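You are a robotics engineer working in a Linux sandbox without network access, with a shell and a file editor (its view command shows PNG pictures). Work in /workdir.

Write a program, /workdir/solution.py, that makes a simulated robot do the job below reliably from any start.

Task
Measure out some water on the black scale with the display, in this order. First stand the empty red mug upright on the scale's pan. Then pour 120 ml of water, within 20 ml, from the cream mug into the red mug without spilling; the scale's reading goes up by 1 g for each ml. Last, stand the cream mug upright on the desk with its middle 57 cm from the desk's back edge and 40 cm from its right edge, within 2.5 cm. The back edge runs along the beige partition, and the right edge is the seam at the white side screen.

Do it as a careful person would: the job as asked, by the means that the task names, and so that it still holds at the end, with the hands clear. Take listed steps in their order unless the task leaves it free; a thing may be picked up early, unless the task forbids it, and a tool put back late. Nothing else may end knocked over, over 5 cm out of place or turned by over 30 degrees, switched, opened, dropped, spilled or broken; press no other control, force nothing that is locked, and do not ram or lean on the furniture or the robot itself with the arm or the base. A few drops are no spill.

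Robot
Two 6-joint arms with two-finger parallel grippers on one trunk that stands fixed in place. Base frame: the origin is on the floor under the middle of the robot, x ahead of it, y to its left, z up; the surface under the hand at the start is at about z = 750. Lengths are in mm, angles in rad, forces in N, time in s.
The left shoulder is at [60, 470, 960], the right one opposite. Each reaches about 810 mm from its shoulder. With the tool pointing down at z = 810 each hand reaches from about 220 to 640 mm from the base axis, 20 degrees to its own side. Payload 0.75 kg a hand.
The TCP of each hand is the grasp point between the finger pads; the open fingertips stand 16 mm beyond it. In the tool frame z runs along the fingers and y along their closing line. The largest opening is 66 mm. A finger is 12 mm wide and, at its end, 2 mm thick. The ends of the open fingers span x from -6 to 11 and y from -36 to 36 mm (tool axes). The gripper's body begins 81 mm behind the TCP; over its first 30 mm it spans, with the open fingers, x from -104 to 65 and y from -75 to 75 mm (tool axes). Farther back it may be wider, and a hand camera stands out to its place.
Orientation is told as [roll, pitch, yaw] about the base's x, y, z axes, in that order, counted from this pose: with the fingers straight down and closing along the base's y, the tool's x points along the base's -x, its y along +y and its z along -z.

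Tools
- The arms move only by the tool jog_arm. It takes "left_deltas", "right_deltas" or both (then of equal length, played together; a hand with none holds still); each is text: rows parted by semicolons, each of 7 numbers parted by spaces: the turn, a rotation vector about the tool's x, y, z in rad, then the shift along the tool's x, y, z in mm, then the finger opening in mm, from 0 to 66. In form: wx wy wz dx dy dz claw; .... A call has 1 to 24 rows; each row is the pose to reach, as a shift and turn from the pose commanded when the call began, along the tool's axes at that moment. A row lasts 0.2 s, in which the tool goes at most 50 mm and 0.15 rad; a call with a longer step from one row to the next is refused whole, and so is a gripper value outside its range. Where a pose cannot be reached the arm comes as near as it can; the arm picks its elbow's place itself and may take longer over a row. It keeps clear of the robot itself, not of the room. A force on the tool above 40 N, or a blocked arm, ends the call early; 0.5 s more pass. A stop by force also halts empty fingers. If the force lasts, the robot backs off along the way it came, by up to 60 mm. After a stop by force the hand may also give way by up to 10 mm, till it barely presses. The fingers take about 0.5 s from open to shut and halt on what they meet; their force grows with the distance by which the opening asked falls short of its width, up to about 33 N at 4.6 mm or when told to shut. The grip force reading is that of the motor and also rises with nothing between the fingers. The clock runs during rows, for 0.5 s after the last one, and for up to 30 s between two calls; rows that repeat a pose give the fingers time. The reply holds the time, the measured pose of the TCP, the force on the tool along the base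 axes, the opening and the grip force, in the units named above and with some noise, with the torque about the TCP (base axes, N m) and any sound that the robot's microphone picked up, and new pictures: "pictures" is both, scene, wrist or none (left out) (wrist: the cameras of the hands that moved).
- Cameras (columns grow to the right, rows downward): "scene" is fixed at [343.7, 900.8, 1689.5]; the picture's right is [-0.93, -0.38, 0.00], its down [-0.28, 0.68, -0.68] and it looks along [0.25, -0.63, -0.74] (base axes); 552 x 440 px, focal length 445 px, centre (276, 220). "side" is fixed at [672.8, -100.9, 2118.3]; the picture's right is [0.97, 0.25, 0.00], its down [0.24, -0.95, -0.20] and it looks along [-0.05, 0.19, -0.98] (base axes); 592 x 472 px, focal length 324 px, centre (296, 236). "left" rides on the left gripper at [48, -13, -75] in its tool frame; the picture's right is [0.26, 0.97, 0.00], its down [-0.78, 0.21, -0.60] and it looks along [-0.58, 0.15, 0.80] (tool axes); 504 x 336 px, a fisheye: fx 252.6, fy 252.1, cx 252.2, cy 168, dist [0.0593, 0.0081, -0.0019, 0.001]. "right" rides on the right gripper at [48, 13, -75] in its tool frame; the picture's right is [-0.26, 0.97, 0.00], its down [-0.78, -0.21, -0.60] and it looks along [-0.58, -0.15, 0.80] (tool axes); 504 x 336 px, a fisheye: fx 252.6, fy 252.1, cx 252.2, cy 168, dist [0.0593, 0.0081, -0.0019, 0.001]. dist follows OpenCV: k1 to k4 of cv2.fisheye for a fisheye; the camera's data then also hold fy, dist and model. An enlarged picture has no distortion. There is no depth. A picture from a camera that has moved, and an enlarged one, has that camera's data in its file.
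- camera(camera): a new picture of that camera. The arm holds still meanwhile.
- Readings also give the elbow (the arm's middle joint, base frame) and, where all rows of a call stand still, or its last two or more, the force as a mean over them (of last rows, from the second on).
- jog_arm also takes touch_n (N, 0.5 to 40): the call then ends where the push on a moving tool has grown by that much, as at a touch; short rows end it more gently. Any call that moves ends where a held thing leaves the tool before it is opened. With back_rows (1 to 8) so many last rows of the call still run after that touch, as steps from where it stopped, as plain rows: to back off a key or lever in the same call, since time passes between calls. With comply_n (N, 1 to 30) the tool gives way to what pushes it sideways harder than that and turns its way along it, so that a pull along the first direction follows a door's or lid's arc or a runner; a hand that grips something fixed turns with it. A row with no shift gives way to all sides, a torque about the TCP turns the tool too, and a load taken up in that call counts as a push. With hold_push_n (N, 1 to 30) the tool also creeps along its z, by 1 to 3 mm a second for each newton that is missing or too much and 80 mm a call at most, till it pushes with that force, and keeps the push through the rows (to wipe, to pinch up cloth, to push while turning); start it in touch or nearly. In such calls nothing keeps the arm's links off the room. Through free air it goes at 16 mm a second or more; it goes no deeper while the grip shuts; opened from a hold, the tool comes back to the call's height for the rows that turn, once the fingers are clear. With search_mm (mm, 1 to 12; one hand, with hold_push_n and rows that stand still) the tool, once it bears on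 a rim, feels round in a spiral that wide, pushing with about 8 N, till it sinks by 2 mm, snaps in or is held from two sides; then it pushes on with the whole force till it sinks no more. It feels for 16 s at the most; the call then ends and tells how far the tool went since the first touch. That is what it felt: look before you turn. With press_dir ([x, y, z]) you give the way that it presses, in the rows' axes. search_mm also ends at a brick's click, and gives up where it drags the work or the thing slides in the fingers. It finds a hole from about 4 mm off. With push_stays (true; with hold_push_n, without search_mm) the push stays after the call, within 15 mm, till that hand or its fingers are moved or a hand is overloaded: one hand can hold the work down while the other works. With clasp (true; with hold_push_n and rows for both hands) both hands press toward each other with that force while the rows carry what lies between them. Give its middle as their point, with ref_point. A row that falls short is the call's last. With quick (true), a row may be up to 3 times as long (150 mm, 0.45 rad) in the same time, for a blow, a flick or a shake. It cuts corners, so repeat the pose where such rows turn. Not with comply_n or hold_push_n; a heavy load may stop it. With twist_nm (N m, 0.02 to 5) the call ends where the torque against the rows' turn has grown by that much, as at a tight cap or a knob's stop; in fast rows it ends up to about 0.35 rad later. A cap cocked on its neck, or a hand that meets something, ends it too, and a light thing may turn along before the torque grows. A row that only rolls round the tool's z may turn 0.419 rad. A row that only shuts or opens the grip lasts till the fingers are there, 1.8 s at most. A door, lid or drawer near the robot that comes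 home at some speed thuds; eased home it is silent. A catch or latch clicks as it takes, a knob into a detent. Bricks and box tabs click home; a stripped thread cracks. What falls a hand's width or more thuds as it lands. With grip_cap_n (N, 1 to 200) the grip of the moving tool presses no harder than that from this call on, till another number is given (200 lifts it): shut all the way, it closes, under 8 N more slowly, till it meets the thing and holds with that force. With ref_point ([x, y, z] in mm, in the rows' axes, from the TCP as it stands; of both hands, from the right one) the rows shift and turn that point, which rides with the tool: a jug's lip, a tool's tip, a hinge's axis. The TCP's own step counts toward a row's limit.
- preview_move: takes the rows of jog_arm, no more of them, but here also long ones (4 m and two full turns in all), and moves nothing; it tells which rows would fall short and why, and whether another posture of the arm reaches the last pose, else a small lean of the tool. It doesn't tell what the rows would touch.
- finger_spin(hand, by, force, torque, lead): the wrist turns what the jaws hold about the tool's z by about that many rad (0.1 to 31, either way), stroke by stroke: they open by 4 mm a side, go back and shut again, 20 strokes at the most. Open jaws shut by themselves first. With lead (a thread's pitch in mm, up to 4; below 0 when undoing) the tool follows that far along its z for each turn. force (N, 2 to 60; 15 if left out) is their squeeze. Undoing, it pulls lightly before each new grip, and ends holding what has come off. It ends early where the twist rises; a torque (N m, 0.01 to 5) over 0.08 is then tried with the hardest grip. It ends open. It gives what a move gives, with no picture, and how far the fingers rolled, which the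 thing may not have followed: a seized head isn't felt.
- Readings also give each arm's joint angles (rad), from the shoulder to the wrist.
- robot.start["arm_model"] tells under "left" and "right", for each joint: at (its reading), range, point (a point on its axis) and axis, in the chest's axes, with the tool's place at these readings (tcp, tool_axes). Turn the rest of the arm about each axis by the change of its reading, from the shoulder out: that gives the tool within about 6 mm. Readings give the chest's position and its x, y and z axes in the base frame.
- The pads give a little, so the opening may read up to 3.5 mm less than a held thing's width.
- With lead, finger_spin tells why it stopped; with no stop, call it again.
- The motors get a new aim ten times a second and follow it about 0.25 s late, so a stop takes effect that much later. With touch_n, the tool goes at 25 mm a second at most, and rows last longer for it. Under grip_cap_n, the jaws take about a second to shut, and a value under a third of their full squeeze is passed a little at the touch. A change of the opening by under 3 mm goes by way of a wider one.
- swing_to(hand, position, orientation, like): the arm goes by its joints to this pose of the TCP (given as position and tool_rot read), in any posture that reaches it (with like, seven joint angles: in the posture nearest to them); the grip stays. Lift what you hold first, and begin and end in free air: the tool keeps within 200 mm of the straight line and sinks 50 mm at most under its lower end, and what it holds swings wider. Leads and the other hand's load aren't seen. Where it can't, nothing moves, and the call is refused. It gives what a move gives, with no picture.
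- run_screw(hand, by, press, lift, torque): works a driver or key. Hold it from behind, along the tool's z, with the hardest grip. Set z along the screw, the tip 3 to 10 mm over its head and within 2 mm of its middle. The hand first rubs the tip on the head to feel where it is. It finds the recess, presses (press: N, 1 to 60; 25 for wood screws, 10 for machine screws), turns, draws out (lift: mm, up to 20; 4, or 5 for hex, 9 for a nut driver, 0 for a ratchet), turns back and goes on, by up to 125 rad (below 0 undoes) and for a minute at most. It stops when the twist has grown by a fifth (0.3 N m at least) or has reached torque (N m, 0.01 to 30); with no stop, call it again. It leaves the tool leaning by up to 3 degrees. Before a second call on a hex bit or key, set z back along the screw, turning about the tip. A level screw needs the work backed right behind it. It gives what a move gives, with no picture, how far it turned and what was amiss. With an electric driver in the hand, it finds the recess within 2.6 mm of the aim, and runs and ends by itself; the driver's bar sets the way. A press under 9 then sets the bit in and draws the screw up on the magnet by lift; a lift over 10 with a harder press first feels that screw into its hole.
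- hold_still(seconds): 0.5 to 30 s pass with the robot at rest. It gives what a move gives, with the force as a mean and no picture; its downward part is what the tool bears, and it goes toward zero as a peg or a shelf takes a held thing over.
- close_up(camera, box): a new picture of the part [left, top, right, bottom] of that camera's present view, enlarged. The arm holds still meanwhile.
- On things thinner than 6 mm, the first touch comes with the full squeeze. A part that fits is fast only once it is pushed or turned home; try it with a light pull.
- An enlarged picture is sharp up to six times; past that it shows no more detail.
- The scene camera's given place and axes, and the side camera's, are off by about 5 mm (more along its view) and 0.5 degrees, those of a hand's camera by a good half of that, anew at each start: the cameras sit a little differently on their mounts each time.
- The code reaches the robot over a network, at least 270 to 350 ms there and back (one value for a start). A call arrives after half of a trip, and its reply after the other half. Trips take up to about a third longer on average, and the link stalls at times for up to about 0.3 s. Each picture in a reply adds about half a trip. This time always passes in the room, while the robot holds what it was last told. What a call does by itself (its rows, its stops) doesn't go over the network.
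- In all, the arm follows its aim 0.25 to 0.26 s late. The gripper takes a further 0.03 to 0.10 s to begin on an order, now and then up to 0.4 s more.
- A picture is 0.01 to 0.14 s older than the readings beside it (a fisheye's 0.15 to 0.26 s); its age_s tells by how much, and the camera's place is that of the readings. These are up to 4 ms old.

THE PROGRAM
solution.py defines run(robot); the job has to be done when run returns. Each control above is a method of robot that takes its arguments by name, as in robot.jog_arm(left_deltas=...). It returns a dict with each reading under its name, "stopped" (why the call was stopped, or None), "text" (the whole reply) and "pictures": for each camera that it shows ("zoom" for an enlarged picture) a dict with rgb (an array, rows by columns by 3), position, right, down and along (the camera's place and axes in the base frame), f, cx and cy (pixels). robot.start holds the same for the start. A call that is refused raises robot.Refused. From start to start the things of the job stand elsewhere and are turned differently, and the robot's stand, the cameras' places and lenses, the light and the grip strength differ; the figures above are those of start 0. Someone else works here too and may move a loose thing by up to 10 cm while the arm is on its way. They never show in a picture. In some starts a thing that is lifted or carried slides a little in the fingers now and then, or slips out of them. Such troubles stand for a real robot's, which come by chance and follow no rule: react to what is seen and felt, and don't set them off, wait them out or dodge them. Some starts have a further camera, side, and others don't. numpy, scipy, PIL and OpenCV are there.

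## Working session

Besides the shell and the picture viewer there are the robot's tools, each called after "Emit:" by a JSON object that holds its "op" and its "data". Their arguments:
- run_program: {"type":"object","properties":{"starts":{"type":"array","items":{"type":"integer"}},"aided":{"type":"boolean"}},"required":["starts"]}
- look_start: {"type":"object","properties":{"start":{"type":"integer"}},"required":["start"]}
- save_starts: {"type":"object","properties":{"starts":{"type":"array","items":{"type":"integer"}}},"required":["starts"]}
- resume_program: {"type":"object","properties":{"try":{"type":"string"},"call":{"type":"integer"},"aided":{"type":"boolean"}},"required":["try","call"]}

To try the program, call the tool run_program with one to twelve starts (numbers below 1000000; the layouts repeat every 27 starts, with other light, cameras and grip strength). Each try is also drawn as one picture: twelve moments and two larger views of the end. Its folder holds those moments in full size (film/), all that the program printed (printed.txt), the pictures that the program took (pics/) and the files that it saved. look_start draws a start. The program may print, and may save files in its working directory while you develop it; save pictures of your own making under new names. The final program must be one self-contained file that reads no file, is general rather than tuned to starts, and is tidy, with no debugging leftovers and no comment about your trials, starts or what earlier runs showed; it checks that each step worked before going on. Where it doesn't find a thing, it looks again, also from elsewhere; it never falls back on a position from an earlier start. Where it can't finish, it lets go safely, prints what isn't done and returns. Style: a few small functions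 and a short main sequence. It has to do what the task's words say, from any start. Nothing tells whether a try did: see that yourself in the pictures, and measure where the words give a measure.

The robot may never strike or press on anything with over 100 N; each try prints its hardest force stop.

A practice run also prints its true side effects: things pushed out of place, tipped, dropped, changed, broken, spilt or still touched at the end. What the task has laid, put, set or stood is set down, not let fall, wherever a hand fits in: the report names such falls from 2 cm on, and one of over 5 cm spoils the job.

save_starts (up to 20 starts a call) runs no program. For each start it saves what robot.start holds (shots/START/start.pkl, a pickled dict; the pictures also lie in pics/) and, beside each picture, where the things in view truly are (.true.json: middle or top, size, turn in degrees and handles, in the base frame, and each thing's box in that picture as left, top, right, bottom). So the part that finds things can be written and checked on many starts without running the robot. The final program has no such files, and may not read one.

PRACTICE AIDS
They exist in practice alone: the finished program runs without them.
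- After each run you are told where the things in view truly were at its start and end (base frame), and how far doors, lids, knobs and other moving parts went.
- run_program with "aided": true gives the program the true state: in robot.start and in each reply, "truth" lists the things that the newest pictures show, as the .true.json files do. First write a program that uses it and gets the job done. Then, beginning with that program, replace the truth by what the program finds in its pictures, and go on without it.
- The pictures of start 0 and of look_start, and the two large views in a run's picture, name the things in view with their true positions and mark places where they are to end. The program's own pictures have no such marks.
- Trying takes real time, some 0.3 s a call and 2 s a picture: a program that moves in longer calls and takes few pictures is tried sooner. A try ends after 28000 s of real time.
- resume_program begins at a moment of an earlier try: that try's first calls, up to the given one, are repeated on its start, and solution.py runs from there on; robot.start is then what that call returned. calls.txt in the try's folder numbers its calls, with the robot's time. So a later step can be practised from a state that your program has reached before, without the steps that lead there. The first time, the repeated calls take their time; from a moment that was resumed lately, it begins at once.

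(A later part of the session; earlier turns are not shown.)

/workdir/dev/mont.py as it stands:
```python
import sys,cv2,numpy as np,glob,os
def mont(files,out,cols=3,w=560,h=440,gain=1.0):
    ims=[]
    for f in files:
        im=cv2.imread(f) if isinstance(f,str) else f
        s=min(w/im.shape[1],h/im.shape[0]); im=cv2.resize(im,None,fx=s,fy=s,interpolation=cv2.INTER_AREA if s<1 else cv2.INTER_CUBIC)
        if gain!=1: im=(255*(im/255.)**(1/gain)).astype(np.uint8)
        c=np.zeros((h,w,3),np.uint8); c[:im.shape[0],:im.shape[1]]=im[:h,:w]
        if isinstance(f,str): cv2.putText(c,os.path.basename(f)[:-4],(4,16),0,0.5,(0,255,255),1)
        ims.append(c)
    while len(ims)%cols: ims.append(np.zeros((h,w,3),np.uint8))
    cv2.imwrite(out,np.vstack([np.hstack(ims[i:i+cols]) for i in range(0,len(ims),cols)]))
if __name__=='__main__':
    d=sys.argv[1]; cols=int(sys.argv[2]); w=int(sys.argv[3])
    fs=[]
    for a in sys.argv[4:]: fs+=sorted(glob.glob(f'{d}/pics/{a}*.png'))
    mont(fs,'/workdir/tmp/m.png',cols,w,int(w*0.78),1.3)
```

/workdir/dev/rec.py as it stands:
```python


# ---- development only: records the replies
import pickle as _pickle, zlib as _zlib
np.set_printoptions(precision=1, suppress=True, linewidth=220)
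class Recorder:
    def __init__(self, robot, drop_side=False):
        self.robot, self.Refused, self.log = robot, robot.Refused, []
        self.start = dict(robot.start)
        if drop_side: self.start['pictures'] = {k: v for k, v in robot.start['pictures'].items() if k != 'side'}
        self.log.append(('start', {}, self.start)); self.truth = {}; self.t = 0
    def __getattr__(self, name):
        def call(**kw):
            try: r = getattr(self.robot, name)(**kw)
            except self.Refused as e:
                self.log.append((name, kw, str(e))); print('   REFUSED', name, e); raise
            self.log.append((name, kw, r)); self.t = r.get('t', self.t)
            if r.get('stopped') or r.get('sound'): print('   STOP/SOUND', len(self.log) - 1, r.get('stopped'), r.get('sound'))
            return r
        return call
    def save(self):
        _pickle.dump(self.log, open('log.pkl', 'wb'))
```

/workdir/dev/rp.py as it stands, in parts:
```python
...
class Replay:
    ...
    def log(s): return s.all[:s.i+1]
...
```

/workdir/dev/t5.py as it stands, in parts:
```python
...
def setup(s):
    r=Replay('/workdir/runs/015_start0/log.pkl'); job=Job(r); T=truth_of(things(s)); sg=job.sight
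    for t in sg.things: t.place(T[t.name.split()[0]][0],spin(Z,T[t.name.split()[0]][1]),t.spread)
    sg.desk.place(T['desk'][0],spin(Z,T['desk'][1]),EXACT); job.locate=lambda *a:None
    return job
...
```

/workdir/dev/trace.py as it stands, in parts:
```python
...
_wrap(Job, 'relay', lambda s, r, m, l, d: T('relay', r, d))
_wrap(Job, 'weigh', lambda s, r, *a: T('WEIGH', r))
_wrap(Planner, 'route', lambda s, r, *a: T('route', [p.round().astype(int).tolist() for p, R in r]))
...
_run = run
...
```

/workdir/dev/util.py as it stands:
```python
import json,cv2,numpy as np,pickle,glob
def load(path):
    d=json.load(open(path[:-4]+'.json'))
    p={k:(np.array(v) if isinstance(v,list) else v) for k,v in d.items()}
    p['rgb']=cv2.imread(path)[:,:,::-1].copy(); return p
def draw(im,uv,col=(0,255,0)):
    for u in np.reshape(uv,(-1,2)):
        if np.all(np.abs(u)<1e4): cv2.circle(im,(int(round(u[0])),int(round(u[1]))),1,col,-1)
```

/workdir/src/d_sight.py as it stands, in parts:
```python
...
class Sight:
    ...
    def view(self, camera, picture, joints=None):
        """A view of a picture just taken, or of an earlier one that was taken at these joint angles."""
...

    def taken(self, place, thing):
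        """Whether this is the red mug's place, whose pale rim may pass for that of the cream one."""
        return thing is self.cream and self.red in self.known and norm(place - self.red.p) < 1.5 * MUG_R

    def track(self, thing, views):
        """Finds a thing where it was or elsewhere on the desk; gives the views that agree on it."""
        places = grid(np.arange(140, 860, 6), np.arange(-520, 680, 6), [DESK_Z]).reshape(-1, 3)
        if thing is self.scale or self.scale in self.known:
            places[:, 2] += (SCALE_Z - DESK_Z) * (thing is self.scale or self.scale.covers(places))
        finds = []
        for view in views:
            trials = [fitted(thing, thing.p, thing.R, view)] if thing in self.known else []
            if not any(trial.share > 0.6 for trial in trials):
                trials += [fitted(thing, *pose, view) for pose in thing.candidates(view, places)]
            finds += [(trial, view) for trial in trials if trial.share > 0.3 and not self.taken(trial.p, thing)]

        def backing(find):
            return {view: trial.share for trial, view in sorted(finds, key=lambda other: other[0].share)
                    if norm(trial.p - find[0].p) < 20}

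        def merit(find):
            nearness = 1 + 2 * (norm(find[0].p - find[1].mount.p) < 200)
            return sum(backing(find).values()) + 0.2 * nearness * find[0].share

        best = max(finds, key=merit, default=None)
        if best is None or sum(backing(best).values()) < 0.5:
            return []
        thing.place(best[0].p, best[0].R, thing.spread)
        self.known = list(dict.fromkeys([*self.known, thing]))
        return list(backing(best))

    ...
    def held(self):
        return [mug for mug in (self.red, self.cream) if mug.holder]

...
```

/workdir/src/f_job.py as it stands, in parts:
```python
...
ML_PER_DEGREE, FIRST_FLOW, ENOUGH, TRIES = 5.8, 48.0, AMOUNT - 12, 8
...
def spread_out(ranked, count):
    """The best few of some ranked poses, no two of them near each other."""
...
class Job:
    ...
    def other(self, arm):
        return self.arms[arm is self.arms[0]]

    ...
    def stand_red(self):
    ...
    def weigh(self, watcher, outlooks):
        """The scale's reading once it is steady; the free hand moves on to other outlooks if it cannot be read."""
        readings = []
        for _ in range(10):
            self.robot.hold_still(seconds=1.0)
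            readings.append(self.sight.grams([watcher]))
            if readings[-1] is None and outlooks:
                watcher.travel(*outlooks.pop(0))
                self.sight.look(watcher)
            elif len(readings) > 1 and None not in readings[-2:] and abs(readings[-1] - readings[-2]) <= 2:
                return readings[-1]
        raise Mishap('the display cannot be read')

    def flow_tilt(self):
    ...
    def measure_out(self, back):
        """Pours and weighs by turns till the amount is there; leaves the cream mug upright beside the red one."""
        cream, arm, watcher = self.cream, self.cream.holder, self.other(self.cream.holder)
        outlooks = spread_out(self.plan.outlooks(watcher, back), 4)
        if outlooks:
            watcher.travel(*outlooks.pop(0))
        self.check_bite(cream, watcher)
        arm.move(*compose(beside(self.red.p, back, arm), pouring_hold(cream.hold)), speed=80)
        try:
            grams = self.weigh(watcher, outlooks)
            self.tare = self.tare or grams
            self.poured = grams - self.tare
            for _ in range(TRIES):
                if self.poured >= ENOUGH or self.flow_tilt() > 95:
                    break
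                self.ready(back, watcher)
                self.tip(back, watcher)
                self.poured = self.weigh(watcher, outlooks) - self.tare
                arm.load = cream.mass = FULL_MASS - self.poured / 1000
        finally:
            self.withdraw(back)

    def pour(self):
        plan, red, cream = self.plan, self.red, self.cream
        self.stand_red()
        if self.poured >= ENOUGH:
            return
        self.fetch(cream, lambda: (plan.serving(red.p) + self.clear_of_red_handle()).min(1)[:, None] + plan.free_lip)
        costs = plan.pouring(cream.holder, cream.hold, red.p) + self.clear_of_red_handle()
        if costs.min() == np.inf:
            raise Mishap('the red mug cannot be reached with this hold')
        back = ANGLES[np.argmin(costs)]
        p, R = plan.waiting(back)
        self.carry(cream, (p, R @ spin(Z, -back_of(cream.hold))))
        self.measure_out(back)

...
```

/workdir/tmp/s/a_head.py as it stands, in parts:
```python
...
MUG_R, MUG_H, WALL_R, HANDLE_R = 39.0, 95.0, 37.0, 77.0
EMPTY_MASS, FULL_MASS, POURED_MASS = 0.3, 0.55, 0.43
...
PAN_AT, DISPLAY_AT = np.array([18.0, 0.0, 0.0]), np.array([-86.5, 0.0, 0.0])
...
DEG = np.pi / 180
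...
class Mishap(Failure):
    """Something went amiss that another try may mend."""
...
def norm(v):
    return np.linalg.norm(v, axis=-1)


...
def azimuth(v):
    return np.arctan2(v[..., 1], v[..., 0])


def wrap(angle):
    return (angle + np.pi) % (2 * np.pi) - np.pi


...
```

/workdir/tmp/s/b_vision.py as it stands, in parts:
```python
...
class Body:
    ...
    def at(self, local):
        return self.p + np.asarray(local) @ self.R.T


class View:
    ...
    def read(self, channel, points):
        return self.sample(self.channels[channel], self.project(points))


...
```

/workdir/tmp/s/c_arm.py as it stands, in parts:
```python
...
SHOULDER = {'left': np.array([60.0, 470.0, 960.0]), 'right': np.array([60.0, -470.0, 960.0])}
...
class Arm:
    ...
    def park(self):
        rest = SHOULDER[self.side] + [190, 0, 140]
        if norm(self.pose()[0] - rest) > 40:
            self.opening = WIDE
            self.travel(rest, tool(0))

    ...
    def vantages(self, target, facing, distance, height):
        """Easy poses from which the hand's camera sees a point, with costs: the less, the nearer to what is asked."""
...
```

View /workdir/tmp/m.png

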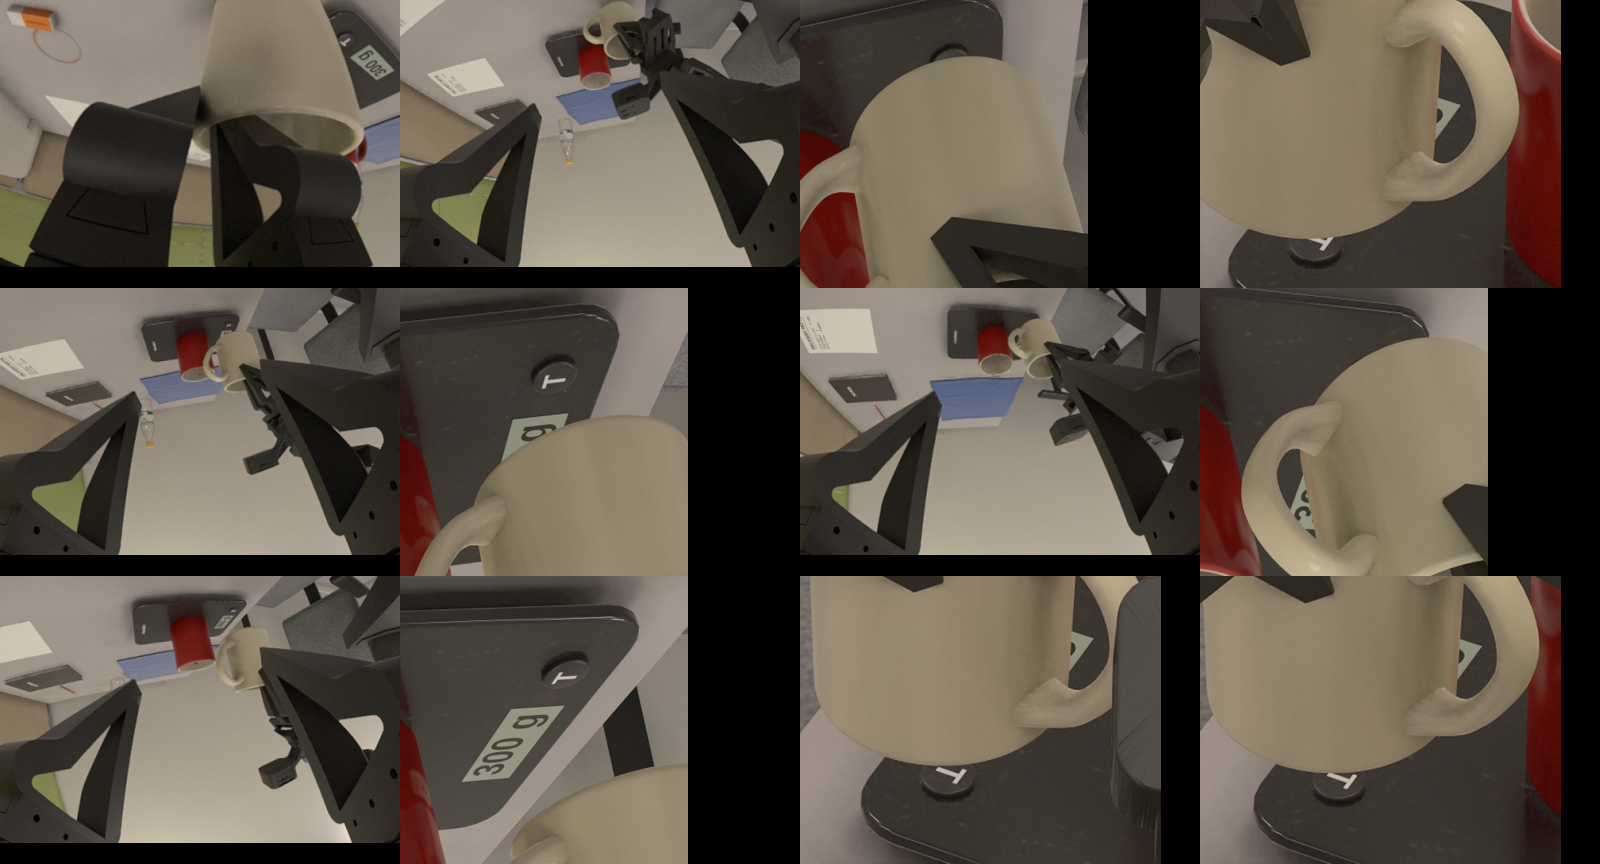

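```bash
cd /workdir/dev; cat > trk.py <<'E'
"""Prints the single-view fits of the scale at some calls"""
import sys
exec(open('/workdir/dev/rp.py').read().split("if __name__")[0])
_f=fitted
def fitted(thing,p,R,view):
    t=_f(thing,p,R,view)
    if _J['robot'].i in want and thing.name=='scale': print(_J['robot'].i,view.camera,'from',(p-thing.p).round(),'to',(t.p-thing.p).round(),round(wrap(azimuth(t.R[:,0])-azimuth(thing.R[:,0]))/DEG),round(t.share,2))
    return t
robot=_J['robot']=Replay(run_dir+'/log.pkl')
try: _run(robot)
except Done: pass
mont(ims,'/workdir/tmp/m.png',4,440,330,1.3)
E
python trk.py 036_start136 184 201 | grep -v errors
```

```text
Trying again, since the cream mug is sliding out of the fingers.
184 scene from [0. 0. 0.] to [-1. -1. -0.] 0 0.33
184 scene from [334. 257.   0.] to [339. 258.   0.] 3 0.14
184 scene from [323. 235.   0.] to [339. 225.   0.] 96 0.17
184 scene from [298. 293.   0.] to [298. 294.   0.] 3 0.17
184 right from [0. 0. 0.] to [-8. -7.  0.] 0 0.39
184 right from [ 97. 349.   0.] to [ 91. 381.   0.] -128 0.11
184 right from [229. 294.   0.] to [238. 316.   0.] -55 0.12
184 right from [322. 269.   0.] to [323. 271.   0.] 4 0.17
201 scene from [0. 0. 0.] to [-3. -3. -0.] 0 0.24
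201 scene from [347. 271.   0.] to [349. 273.   0.] 2 0.15
201 scene from [323. 295.   0.] to [324. 296.   0.] 2 0.16
201 scene from [288. 331.   0.] to [287. 329.   0.] 2 0.17
201 right from [0. 0. 0.] to [0. 3. 0.] 0 0.54
201 right from [176. 230.   0.] to [170. 223.   0.] -156 0.24
201 right from [144. 208.   0.] to [148. 215.   0.] -128 0.11
201 right from [188. 260.   0.] to [172. 228.   0.] -156 0.22
```

View /workdir/tmp/m.png

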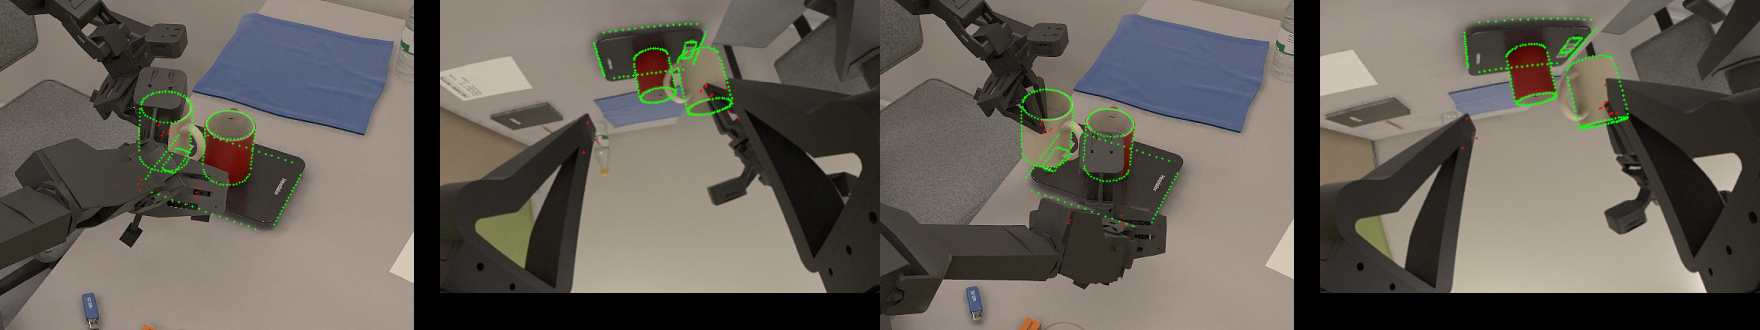

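```bash
cd /workdir; python - <<'E'
p='src/d_sight.py'; s=open(p).read()
old=s[s.index('    def taken(self, place, thing):'):s.index('    def track(self, thing, views):')]
s=s.replace(old,'''    def credible(self, thing, trial):
        """Whether a fit counts: the red mug may pass for the cream one, and a half-hidden scale may seem shifted."""
        mistaken = thing is self.cream and self.red in self.known and norm(trial.p - self.red.p) < 1.5 * MUG_R
        doubtful = thing is self.scale and self.held() and norm(trial.p - thing.p) < 30
        return not mistaken and trial.share > (0.6 if doubtful else 0.3)

''')
s=s.replace("for trial in trials if trial.share > 0.3 and not self.taken(trial.p, thing)]","for trial in trials if self.credible(thing, trial)]")
open(p,'w').write(s)
p='src/f_job.py'; s=open(p).read()
s=s.replace('''        """The scale's reading once it is steady; the free hand moves on to other outlooks if it cannot be read."""
''','''        """Notes what has been poured, once the display is steady; a free hand tries outlooks till it can be read."""
''')
s=s.replace('''                return readings[-1]
        raise Mishap('the display cannot be read')
''','''                self.tare = self.tare or readings[-1]
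                self.poured = readings[-1] - self.tare
                self.cream.mass = FULL_MASS - self.poured / 1000
                return
        raise Mishap('the display cannot be read')

    def weigh_unhindered(self):
        """Weighs while both hands are free, so that no mug hides the display."""
        display = self.scale.at(DISPLAY_AT)
        arm = min(self.arms, key=lambda arm: norm(display - SHOULDER[arm.side]))
        self.other(arm).park()
        self.weigh(arm, spread_out(arm.vantages(display, azimuth(self.scale.R[:, 0]), 100, 1050), 4))
''')
s=s.replace('''            grams = self.weigh(watcher, outlooks)
            self.tare = self.tare or grams
            self.poured = grams - self.tare
''','')
s=s.replace('''                self.poured = self.weigh(watcher, outlooks) - self.tare
                arm.load = cream.mass = FULL_MASS - self.poured / 1000
''','''                self.weigh(watcher, outlooks)
                arm.load = cream.mass
''')
s=s.replace('''        self.stand_red()
        if self.poured >= ENOUGH:''','''        self.stand_red()
        self.weigh_unhindered()
        if self.poured >= ENOUGH:''')
open(p,'w').write(s)
E
sed -i "s/lambda s, r, \*a: T('WEIGH', r))/lambda s, r, *a: T('WEIGH', s.poured + s.tare))/" dev/trace.py; sed -i 's/job.locate=lambda \*a:None/job.locate=job.weigh_unhindered=lambda *a:None; job.overview=lambda:[]/' dev/t5.py
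awk 'length>120' src/*.py; ./build.sh "DROP_SIDE=True"; cd dev; grep -v "look\|display\|settle\|find_" ../runs/036_start148/trace.txt | sed -n 1,9p | cut -c1-170; grep "look" ../runs/036_start148/trace.txt | sed -n 10,14p | sed 's/| scale.*| red/red/; s/| cream.*//'; python holds.py 036 | grep -A6 "start147"
```

```text
[ 44 t=   92] TAKE red left [329.9 144.9 823.1] lean 0 facing -90 grip-handle 84
[ 48 t=  102] lifted [-0.5  0.8 34.6] M 0.87
[ 51 t=  104] route [[295, 151, 805], [400, 329, 805], [400, 329, 805]]
[ 53 t=  109] !!! Mishap the left arm did not get there (stopped in row 6 (left hand): the held thing left the tool; the commanded pose is now the measured one)
[ 69 t=  141] TAKE red left [368.  164.3 823.1] lean 0 facing -90 grip-handle 94
[ 73 t=  152] lifted [-0.3  0.9 33.7] M 0.9
[ 76 t=  154] route [[332, 170, 805], [401, 329, 805], [401, 329, 805]]
[ 82 t=  167] SET red mug [400.3 329.  767.8] handle 10
[102 t=  205] TAKE cream left [455.4 103.6 823.1] lean 15 facing -70 grip-handle -61
[ 44 t=   92] look sc le red mug lesc [5 8 1] h3
[ 51 t=  104] look sc le red mug scle [4 8 0] h2 tilt 1.2/1 hold r36 bite21 lean-1 roll-1 gap 4.0 raw 20
[ 60 t=  125] look sc red mug sc [4 8 0] h0
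[ 65 t=  136] look sc le red mug scle [4 8 1] h0
[ 69 t=  141] look sc le red mug scle [4 8 1] h0
036_start147 
  Rl lean 15 γ179: [-1.1  0.1 35.6] M 0.79 21(19)/11/5.5 21(19)/11/5.5
  Cl lean 45 γ-55: [-24.1  30.8  29.6] M 1.26 13(10)/35/7.5 8(5)/26/6.4
  Cl lean 45 γ-55: [-26.   31.4  28.6] M 1.26 10(8)/35/6.7 6(4)/29/5.8
  Cr lean 38 γ98: [-24.6 -23.8  30.3] M 1.26 23(18)/20/7.5 17(15)/25/7.5
  Cl lean 15 γ-61: [-0.5  1.2 34.2] M 1.07 18(19)/14/4.9 19(15)/14/4.9 17(15)/15/4.9 B 18(17)/14/4.9 18(16)/14/4.9
036_start148 
```

```bash
cd /workdir; cat build.sh; wc -l src/*.py; ls runs | tail -5; cat src/a_head.py src/f_job.py src/g_main.py
```

```text
#!/bin/sh
cd /workdir
if [ "$1" = final ]; then cat src/[a-g]_*.py > solution.py
else cat src/[a-g]_*.py dev/rec.py dev/trace.py > solution.py; for x in "$@"; do echo "$x" >> solution.py; done; fi
python -c "import ast;ast.parse(open('/workdir/solution.py').read())"
   84 src/a_head.py
  412 src/b_vision.py
  215 src/c_arm.py
  186 src/d_sight.py
  207 src/e_plan.py
  436 src/f_job.py
   12 src/g_main.py
 1552 total
036_start143
036_start145
036_start146
036_start147
036_start148
"""Stand the red mug on the scale, pour 120 ml into it from the cream mug, and set the cream mug down at its mark.

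Lengths are in mm, angles in rad, and places are in the robot's base frame.
"""
import collections
import contextlib
import copy
import itertools

import cv2
import numpy as np
from scipy.ndimage import gaussian_filter1d, maximum_filter, uniform_filter1d
from scipy.spatial.distance import cdist
from scipy.spatial.transform import Rotation

AMOUNT, AMOUNT_SLACK = 120, 20
FROM_BACK, FROM_RIGHT, MARK_SLACK = 570.0, 400.0, 25.0
DESK_Z, SCALE_Z = 750.0, 768.0
MUG_R, MUG_H, WALL_R, HANDLE_R = 39.0, 95.0, 37.0, 77.0
EMPTY_MASS, FULL_MASS, POURED_MASS = 0.3, 0.55, 0.43
SCALE_HALF, DISPLAY_HALF = np.array([110.0, 85.0]), np.array([12.0, 30.0])
PAN_AT, DISPLAY_AT = np.array([18.0, 0.0, 0.0]), np.array([-86.5, 0.0, 0.0])
SCREEN_LENGTH, SCREEN_H = 505.0, 200.0
PLATFORM_X, PLATFORM_Z = 165.0, 835.0
X, Y, Z = np.eye(3)
DOWN = np.diag([-1.0, 1.0, -1.0])
CUBE = np.array(list(itertools.product((-1.0, 1.0), repeat=3)))
DEG = np.pi / 180


class Failure(Exception):
    """The job cannot be finished."""


class Mishap(Failure):
    """Something went amiss that another try may mend."""


# ---------------------------------------------------------------- geometry

def norm(v):
    return np.linalg.norm(v, axis=-1)


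def unit(v):
    return v / (norm(v)[..., None] + 1e-12)


def turn(vector):
    return Rotation.from_rotvec(vector).as_matrix()


def turn_of(matrix):
    return Rotation.from_matrix(matrix).as_rotvec()


def spin(axis, angle):
    c, s = np.cos(angle), np.sin(angle)
    return np.array([[c, 0, s], [0, 1, 0], [-s, 0, c]] if axis is Y else [[c, -s, 0], [s, c, 0], [0, 0, 1]])


def compose(pose, local):
    return pose[0] + pose[1] @ local[0], pose[1] @ local[1]


def between(start, end, share):
    return start[0] + share * (end[0] - start[0]), turn(share * turn_of(end[1] @ start[1].T)) @ start[1]


def heading(angle):
    return np.stack([np.cos(angle), np.sin(angle), np.zeros_like(angle, float)], -1)


def azimuth(v):
    return np.arctan2(v[..., 1], v[..., 0])


def wrap(angle):
    return (angle + np.pi) % (2 * np.pi) - np.pi


def grid(*axes):
    return np.stack(np.meshgrid(*axes, indexing='ij'), -1).astype(float)



# ---------------------------------------------------------------- the job

ML_PER_DEGREE, FIRST_FLOW, ENOUGH, TRIES = 5.8, 48.0, AMOUNT - 12, 8
WORKSPACE, HANDOVER = np.array([[480, 100, DESK_Z], [380, 0, DESK_Z]])
MUG_MIDDLE = (HANDLE_R - MUG_R) / 4


def spread_out(ranked, count):
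    """The best few of some ranked poses, no two of them near each other."""
    poses = []
    for _, pose in ranked:
        if len(poses) < count and all(norm(pose[0] - other[0]) > 80 for other in poses):
            poses.append(pose)
    return poses


def short_of(flow):
    """A tilt, in degrees, that is safely short of this one, at which water flows."""
    return max(flow - 20, 34)


def burst(flow, top):
    """Rows (tilt, reach, gap) of one pour: briskly past the tilt at which water begins to flow, so that it does not
    run down the wall; then with the lip going forward as the stream thins; and back, briskly at first."""
    near, brisk = np.interp(top - flow, [6, 20], [6, -5]), min(flow + 7, top - 2)
    tilts = np.r_[np.linspace(short_of(flow), brisk, int((brisk - short_of(flow)) / 7.5) + 2)[1:],
                  np.linspace(brisk, top, int((top - brisk) / 3.3) + 2)[1:]]
    reaches = np.interp(tilts, [short_of(flow), brisk, max(top - 5, brisk), top], [0, near, near, near + 2])
    far = 12.5 + near / 2
    return ([(tilt, reach, 10) for tilt, reach in zip(tilts, reaches)]
            + [(top, reach, 10) for reach in np.linspace(near + 4, far, 5)] + [(top - 6, far + 1, 11)]
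            + list(np.linspace((top - 12, far + 1, 12), (short_of(top), 0, 14), 6)))


class Job:
    def __init__(self, robot):
        self.robot, self.arms = robot, [Arm(robot, side) for side in SHOULDER]
        self.sight = Sight(robot, self.arms)
        self.plan = Planner(self.sight)
        self.scale, self.red, self.cream = self.sight.things
        self.origin, self.setbacks, self.tare, self.poured, self.reached = None, 0, None, 0, None

    def other(self, arm):
        return self.arms[arm is self.arms[0]]

    # ---- looking

    def middle(self):
        return np.mean([thing.p for thing in self.sight.known] or [WORKSPACE], axis=0) + 40 * Z

    def calibrate(self, arm):
        """Looks at the things from two sides, which tells how this arm truly stands; gives its views."""
        views, outwards = [], azimuth(self.middle() - SHOULDER[arm.side])
        for swing, distance, height in ((0.4, 100, 1080), (-0.4, 280, 1040), (0, 200, 1120), (0.7, 300, 1100)):
            arm.travel(*arm.vantages(self.middle(), outwards + swing, distance, height)[0][1])
            view = self.sight.look(arm, first=True)[-1]
            views += [view] * (sum(view in seen for seen in self.sight.seen.values()) >= 2)
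            if len(views) == 2:
                return views
        raise Mishap(f'the {arm.side} hand does not see the things')

    def glances(self, arm, target, facing, distance, height):
        """Views of a place from up to three vantages, one at a time."""
        for pose in spread_out(arm.vantages(target, facing, distance, height), 3):
            arm.travel(*pose)
            yield self.sight.look(arm)[-1]

    def survey(self):
        sight, desk, (left, right) = self.sight, self.sight.desk, self.arms
        for arm in self.arms:
            arm.park()
        views = sight.look(first=True) + self.calibrate(left)
        for thing in sight.things:
            if thing not in sight.known:
                self.locate(thing)
        for view in self.glances(left, self.scale.at([450, -250, 0]), azimuth(self.scale.R[:, 0]) - 0.3, 450, 1120):
            views = sight.renewed(views + [view])
            if desk.find_back(views, self.scale) > 15 and desk.find_screen(views) > 0.5:
                break
        else:
            raise Failure("the desk's back edge is not to be seen")
        left.park()
        views += self.calibrate(right)
        seam = desk.at([-SCREEN_LENGTH - 70, 0, 0])
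        views += [sight.take(camera, seam + CUBE * [150, 150, 0]) for camera in sight.fixed]
        for view in self.glances(right, seam, azimuth(desk.R[:, 0]), 100, 1080):
            views = sight.renewed(views + [view])
            if desk.find_back(views, self.scale) and desk.find_screen(views) and desk.find_seam(views) > 2:
                break
        else:
            raise Failure("the seam at the desk's right edge is not to be seen")
        sight.fit_desk(views)
        right.park()

    def locate(self, thing, *arms):
        """Looks at everything; if this thing is not seen, looks for it from elsewhere with a free hand."""
        self.sight.look(*arms)
        for arm in self.arms:
            if not self.sight.seen[thing] and not any(mug.holder is arm for mug in self.sight.held()):
                outwards = azimuth(self.middle() - SHOULDER[arm.side])
                any(self.sight.seen[thing] for _ in self.glances(arm, self.middle(), outwards, 250, 1120))
                arm.park()
        if not self.sight.seen[thing]:
            raise Mishap(f'the {thing.name} is not to be seen')

    def overview(self):
        """Views of the part of the desk that both hands reach, from each hand and from the fixed cameras."""
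        self.recover()
        views = []
        for arm in self.arms:
            outwards = azimuth(HANDOVER - SHOULDER[arm.side])
            views += itertools.islice(self.glances(arm, HANDOVER, outwards, 150, 1120), 1)
            arm.park()
        return views + self.sight.look()

    # ---- handling a mug

    def fetch(self, mug, onward):
        """Picks a mug up in the way that best suits what comes next, whose table onward gives."""
        for _ in range(6):
            later = onward()
            later = relative(later) if later.min() < np.inf else later
            costs = self.plan.picking(mug) + later
            if costs.min() > RELAY_COST and self.relay(mug, later, costs.min()):
                continue
            if costs.min() == np.inf:
                raise Failure(f'there is no way to take the {mug.name}')
            row, column = np.unravel_index(np.argmin(costs), costs.shape)
            hold, grip = self.plan.holds[row], azimuth(mug.R[:, 0]) + ANGLES[column]
            if self.reach_for(mug, hold, grip):
                return self.take(mug, hold.arm, *compose((mug.p, spin(Z, grip)), hold.pose))
        raise Mishap(f'the {mug.name} does not stay where it is seen')

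    def reach_for(self, mug, hold, grip):
        """Brings the hand over a mug's rim, looking twice on the way; tells whether the mug is still in its place."""
        arm, was = hold.arm, mug.at(HANDLE_R * X)
        self.other(arm).park()
        arm.travel(*self.plan.hovering(mug, hold, grip))
        self.locate(mug, arm)
        if norm(mug.at(HANDLE_R * X) - was) < 25:
            p, R = compose((mug.p + ABOVE * Z, spin(Z, grip)), hold.pose)
            go = arm.move if norm(arm.pose()[0] - p) < 140 else arm.travel
            go(p, R)
            self.sight.look(arm)
        return norm(mug.at(HANDLE_R * X) - was) < 25

    def take(self, mug, arm, p, R):
        arm.opening = 36
        arm.settle(p + 42 * Z, R)
        arm.move(p, R, speed=60, learn=0)
        arm.grip(0)
        if not 2.5 < arm.gap < 15:
            raise Mishap(f'the fingers missed the rim of the {mug.name}')
        self.origin, self.setbacks = (mug.p, mug.R), 0
        mug.note_hold(arm)
        self.lift(mug, p, R)
        self.check_bite(mug)

    def lift(self, mug, p, R):
        """Lifts a mug a little; one that is too far out for the shoulder is first drawn nearer along the desk."""
        arm = mug.holder
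        too_far = min((moments(arm.side, arm.joints, mug.mass)[1] - SURE_MOMENT) * 450, 70)
        if too_far > 5:
            arm.load, p = mug.mass / 4, p + too_far * unit((SHOULDER[arm.side] - p) * [1, 1, 0])
            arm.move(p, R, speed=30, learn=0)
        arm.load = mug.mass
        arm.move(p + LIFT * Z, R, speed=50)

    def check_hold(self, mug, *helpers):
        """Sees how a mug lies in the fingers now."""
        self.sight.look(mug.holder, *helpers)
        if mug.holder.gap < 2.5 or not self.sight.seen[mug]:
            raise Mishap(f'the {mug.name} is not in the hand as it should be')

    def check_bite(self, mug, *helpers, least=5):
        """Sees, besides, that the TCP is still at least this far below its rim."""
        self.check_hold(mug, *helpers)
        arm = mug.holder
        if (forward(arm.side, arm.joints + arm.offsets)[0] - mug.p) @ mug.R[:, 2] > MUG_H - least:
            raise Mishap(f'the {mug.name} is sliding out of the fingers')

    def carry(self, mug, pose):
        for way in self.plan.route(mug, pose):
            p, R = compose(way, mug.hold)
            now = mug.holder.pose()
            if norm(p - now[0]) + 100 * norm(turn_of(R @ now[1].T)) > 12:
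                mug.holder.move(p, R, speed=90)

    def put(self, mug, place, wish=0, middle=0.0):
        """Stands the held mug on the place that this function gives; middle is that far towards its handle."""
        arm = mug.holder
        for _ in range(4):
            foot = place()
            costs = self.plan.standing(mug, arm, mug.hold, foot, False) + self.plan.handle_room(mug, foot) + wish
            if costs.min() == np.inf:
                raise Mishap(f'the {arm.side} hand cannot set the {mug.name} down at {foot.round()}')
            R = spin(Z, ANGLES[np.argmin(costs)])
            self.carry(mug, (foot - middle * R[:, 0] + LIFT * Z, R))
            self.check_hold(mug)
            if norm((mug.at(middle * X) - place())[:2]) < 20:
                self.set_down(mug, place() - middle * R[:, 0], R)
                return self.locate(mug, arm)
        raise Mishap(f'the {mug.name} does not get to its place')

    def set_down(self, mug, foot, R):
        """Lowers the held mug till it stands, lets the surface take its weight, and lets go."""
        arm = mug.holder
        arm.settle(*compose((foot + 12 * Z, R), mug.hold), speed=50)
        with contextlib.suppress(Mishap):
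            for load in (arm.load, 0.0):
                arm.load = load
                arm.move(*compose((foot - 2 * Z, R), mug.hold), speed=25, learn=0)
        mug.stand(foot, R)
        self.let_go(arm)

    def let_go(self, arm):
        arm.load = 0.0
        arm.grip(36)
        p, R = arm.pose()
        arm.move(*arm.raised(p, R, p[2] + ABOVE), speed=70, learn=0)
        arm.grip(WIDE)

    def refuge(self, mug, below, upright):
        """A place for a held mug whose way back is barred: the nearest free spot, and at last the one right below."""
        spots = list(self.plan.free_spots(self.sight.look()))
        if self.setbacks > 3 and below[2] == DESK_Z:
            spots.append(below)
        spots = [spot for spot in spots if self.plan.room(spot + SHELL @ upright.T, mug) > 10 and (
            spot is below or strain(mug.holder.side, *compose((spot, upright), mug.hold)) < np.inf)]
        return min(spots, key=lambda spot: norm(spot - below), default=self.origin[0])

    def put_back(self, mug):
        """Stands the held mug about where it was taken from. If it is gone, notes where it may have landed."""
        mug.holder.grip(0)
        mug.ride()
        foot = np.r_[mug.p[:2], self.scale.ground(mug.p)]
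        upright = spin(Z, azimuth(mug.R[:, 0] + np.cross(mug.R[:, 1], Z)))
        if mug.holder.gap < 2.5:
            return mug.stand(foot, upright)
        self.setbacks += 1
        if self.setbacks > 1:
            self.origin = self.refuge(mug, foot, upright), upright
        astray = norm(foot - self.origin[0])
        if self.setbacks > 1 or astray > 75 or foot[2] > self.origin[0][2] + 5:
            foot, upright = self.origin
            self.carry(mug, (foot + 20 * Z, upright))
        self.set_down(mug, foot if astray > 35 else self.origin[0], upright)

    def recover(self):
        """Empties the hands and takes them clear."""
        for arm in self.arms:
            if not any(mug.holder is arm for mug in self.sight.held()):
                if arm.opening < WIDE:
                    self.let_go(arm)
                arm.park()
        for mug in self.sight.held():
            self.put_back(mug)
            self.recover()

    def persist(self, step):
        for attempt in range(1, TRIES + 1):
            try:
                if attempt > 1:
                    self.recover()
                return step()
            except Mishap as mishap:
                if attempt == TRIES:
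                    raise
                print(f'Trying again, since {mishap}.')

    def relay(self, mug, later, direct):
        """Stands a mug where it can be taken better, if that is worth it; tells whether it did."""
        spots = self.plan.free_spots(self.overview())
        picking, options = self.plan.picking(mug), []
        reach = np.max([norm(spots - shoulder) for shoulder in SHOULDER.values()], axis=0) + 0.2 * norm(spots - mug.p)
        for spot in spots[np.argsort(reach)[:10]]:
            wish = (self.plan.stands(mug, spot, True) + later[:, :, None]).min((0, 1))
            putting = self.plan.putting(mug, spot, wish)
            options.append(((picking + putting).min() + 3 / np.sum(norm(spots - spot) < 50), spot, wish, putting))
        cost, spot, wish, putting = min(options, key=lambda option: option[0], default=[np.inf] * 4)
        if not cost + RELAY_COST / 2 < direct:
            return False
        self.fetch(mug, lambda: putting)
        self.put(mug, lambda: spot, relative(wish).clip(0, RELAY_COST))
        return True

    # ---- the steps

    def on_pan(self):
        offset = (self.red.p - self.scale.at(PAN_AT)) @ self.scale.R
        return np.abs(offset[:2]).max() < 33 and abs(offset[2]) < 5

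    def stand_red(self):
        plan, red = self.plan, self.red
        self.locate(red)
        if self.on_pan():
            return
        pan = self.scale.at(PAN_AT)
        shoulder = min(SHOULDER.values(), key=lambda shoulder: norm(shoulder - pan))
        nearer = unit((shoulder - pan) * [1, 1, 0]) * np.interp(norm((shoulder - pan)[:2]), [590, 670], [0, 24])
        fetching = (plan.picking(self.cream) + plan.free_lip).min(1).clip(0, RELAY_COST)
        serving = (plan.serving(pan + nearer) + fetching[:, None]).min(0)
        wish = relative((serving + apart_from_handle(ANGLES[:, None] - ANGLES, 70)).min(1)).clip(0, RELAY_COST)
        self.fetch(red, lambda: plan.putting(red, self.scale.at(PAN_AT) + nearer, wish))
        self.put(red, lambda: self.scale.at(PAN_AT) + nearer, wish)
        if not self.on_pan():
            raise Mishap('the red mug does not stand on the pan')

    def clear_of_red_handle(self):
        return apart_from_handle(ANGLES - azimuth(self.red.R[:, 0]), 70)

    def weigh(self, watcher, outlooks):
        """Notes what has been poured, once the display is steady; a free hand tries outlooks till it can be read."""
        readings = []
        for _ in range(10):
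            self.robot.hold_still(seconds=1.0)
            readings.append(self.sight.grams([watcher]))
            if readings[-1] is None and outlooks:
                watcher.travel(*outlooks.pop(0))
                self.sight.look(watcher)
            elif len(readings) > 1 and None not in readings[-2:] and abs(readings[-1] - readings[-2]) <= 2:
                self.tare = self.tare or readings[-1]
                self.poured = readings[-1] - self.tare
                self.cream.mass = FULL_MASS - self.poured / 1000
                return
        raise Mishap('the display cannot be read')

    def weigh_unhindered(self):
        """Weighs while both hands are free, so that no mug hides the display."""
        display = self.scale.at(DISPLAY_AT)
        arm = min(self.arms, key=lambda arm: norm(display - SHOULDER[arm.side]))
        self.other(arm).park()
        self.weigh(arm, spread_out(arm.vantages(display, azimuth(self.scale.R[:, 0]), 100, 1050), 4))

    def flow_tilt(self):
        """The tilt, in degrees, from which on water flows."""
        return self.reached or FIRST_FLOW + self.poured / ML_PER_DEGREE

    def pouring_poses(self, back, rows):
        arm, hold = self.cream.holder, pouring_hold(self.cream.hold)
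        middling, *poses = (compose(tilted(self.red.p, back, *row), hold) for row in [[55], *rows])
        return arm.spared(poses) if arm.overloaded(middling, POURED_MASS) else poses

    def ready(self, back, watcher):
        """Brings the cream mug's lip over the red mug, tilted short of flowing, and sees that it is there."""
        arm, rows = self.cream.holder, [[short_of(self.flow_tilt())]]
        for _ in range(3):
            was = self.red.p
            arm.settle(*self.pouring_poses(back, rows)[0], speed=60)
            self.check_bite(self.cream, watcher, least=-2)
            if not self.sight.seen[self.red] or not self.on_pan() or norm(self.red.p - was) > 25:
                raise Mishap('the red mug is no longer where it was')
            (p, R), now = self.pouring_poses(back, rows)[0], arm.pose()
            if norm(now[0] - p) < 6 and norm(turn_of(now[1] @ R.T)) < 4 * DEG:
                return

    def tip(self, back, watcher):
        """One pour, to a tilt that should about give what is missing; notes the tilt that it surely reached."""
        arm, flow = self.cream.holder, self.flow_tilt()
        top = flow + min((AMOUNT - self.poured) / ML_PER_DEGREE, 19)
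        path, steepest = arm.solve(self.pouring_poses(back, burst(flow, top))), self.pouring_poses(back, [[top]])[0][1]
        self.reached = None
        arm.follow(path, learn=0)
        self.check_hold(self.cream, watcher)
        self.reached = min(np.arccos((steepest @ self.cream.hold[1].T)[2, 2]) / DEG, top)

    def withdraw(self, back):
        """Rights the cream mug beside the red one; first swings it nearer by the wrist if the shoulder needs that."""
        arm = self.cream.holder
        self.other(arm).park()
        if arm.overloaded(arm.pose(), arm.load):
            arm.swing(55 * DEG * np.sign(np.cross(arm.pose()[1][:, 2], heading(back))[2]))
        arm.move(*compose(beside(self.red.p, back, arm), pouring_hold(self.cream.hold)), speed=50)

    def measure_out(self, back):
        """Pours and weighs by turns till the amount is there; leaves the cream mug upright beside the red one."""
        cream, arm, watcher = self.cream, self.cream.holder, self.other(self.cream.holder)
        outlooks = spread_out(self.plan.outlooks(watcher, back), 4)
        if outlooks:
            watcher.travel(*outlooks.pop(0))
        self.check_bite(cream, watcher)
        arm.move(*compose(beside(self.red.p, back, arm), pouring_hold(cream.hold)), speed=80)
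        try:
            for _ in range(TRIES):
                if self.poured >= ENOUGH or self.flow_tilt() > 95:
                    break
                self.ready(back, watcher)
                self.tip(back, watcher)
                self.weigh(watcher, outlooks)
                arm.load = cream.mass
        finally:
            self.withdraw(back)

    def pour(self):
        plan, red, cream = self.plan, self.red, self.cream
        self.stand_red()
        self.weigh_unhindered()
        if self.poured >= ENOUGH:
            return
        self.fetch(cream, lambda: (plan.serving(red.p) + self.clear_of_red_handle()).min(1)[:, None] + plan.free_lip)
        costs = plan.pouring(cream.holder, cream.hold, red.p) + self.clear_of_red_handle()
        if costs.min() == np.inf:
            raise Mishap('the red mug cannot be reached with this hold')
        back = ANGLES[np.argmin(costs)]
        p, R = plan.waiting(back)
        self.carry(cream, (p, R @ spin(Z, -back_of(cream.hold))))
        self.measure_out(back)

    def off_mark(self):
        return norm(self.cream.at(MUG_MIDDLE * X) - self.sight.mark())

    def set_aside(self):
        cream, mark = self.cream, self.sight.mark
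        if not cream.holder:
            self.locate(cream)
            self.fetch(cream, lambda: self.plan.putting(cream, mark()))
        self.put(cream, mark, middle=MUG_MIDDLE)
        if self.off_mark() > 0.4 * MARK_SLACK:
            raise Mishap('the cream mug does not stand on its mark')

    def stands(self, mug):
        """Whether a mug is seen to stand by itself."""
        with contextlib.suppress(Failure):
            self.locate(mug)
            return not mug.holder
        return False

    def report(self):
        """Looks at the result, and prints for each part of the job whether it is done."""
        parts = {'standing the red mug on the scale': self.stands(self.red) and self.on_pan(),
                 f'pouring {AMOUNT} ml ({self.poured} ml weighed)': abs(self.poured - AMOUNT) <= AMOUNT_SLACK,
                 'standing the cream mug on its mark': self.stands(self.cream) and self.off_mark() < MARK_SLACK}
        for part, done in parts.items():
            print(f'{"Done" if done else "Not done"}: {part}.')


def run(robot):
    job = Job(robot)
    try:
        for step in (job.survey, job.stand_red, job.pour, job.set_aside):
            job.persist(step)
    except Failure as failure:
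        print(f'Giving up, since {failure}.')
    with contextlib.suppress(Failure):
        job.persist(job.recover)
    job.report()
```

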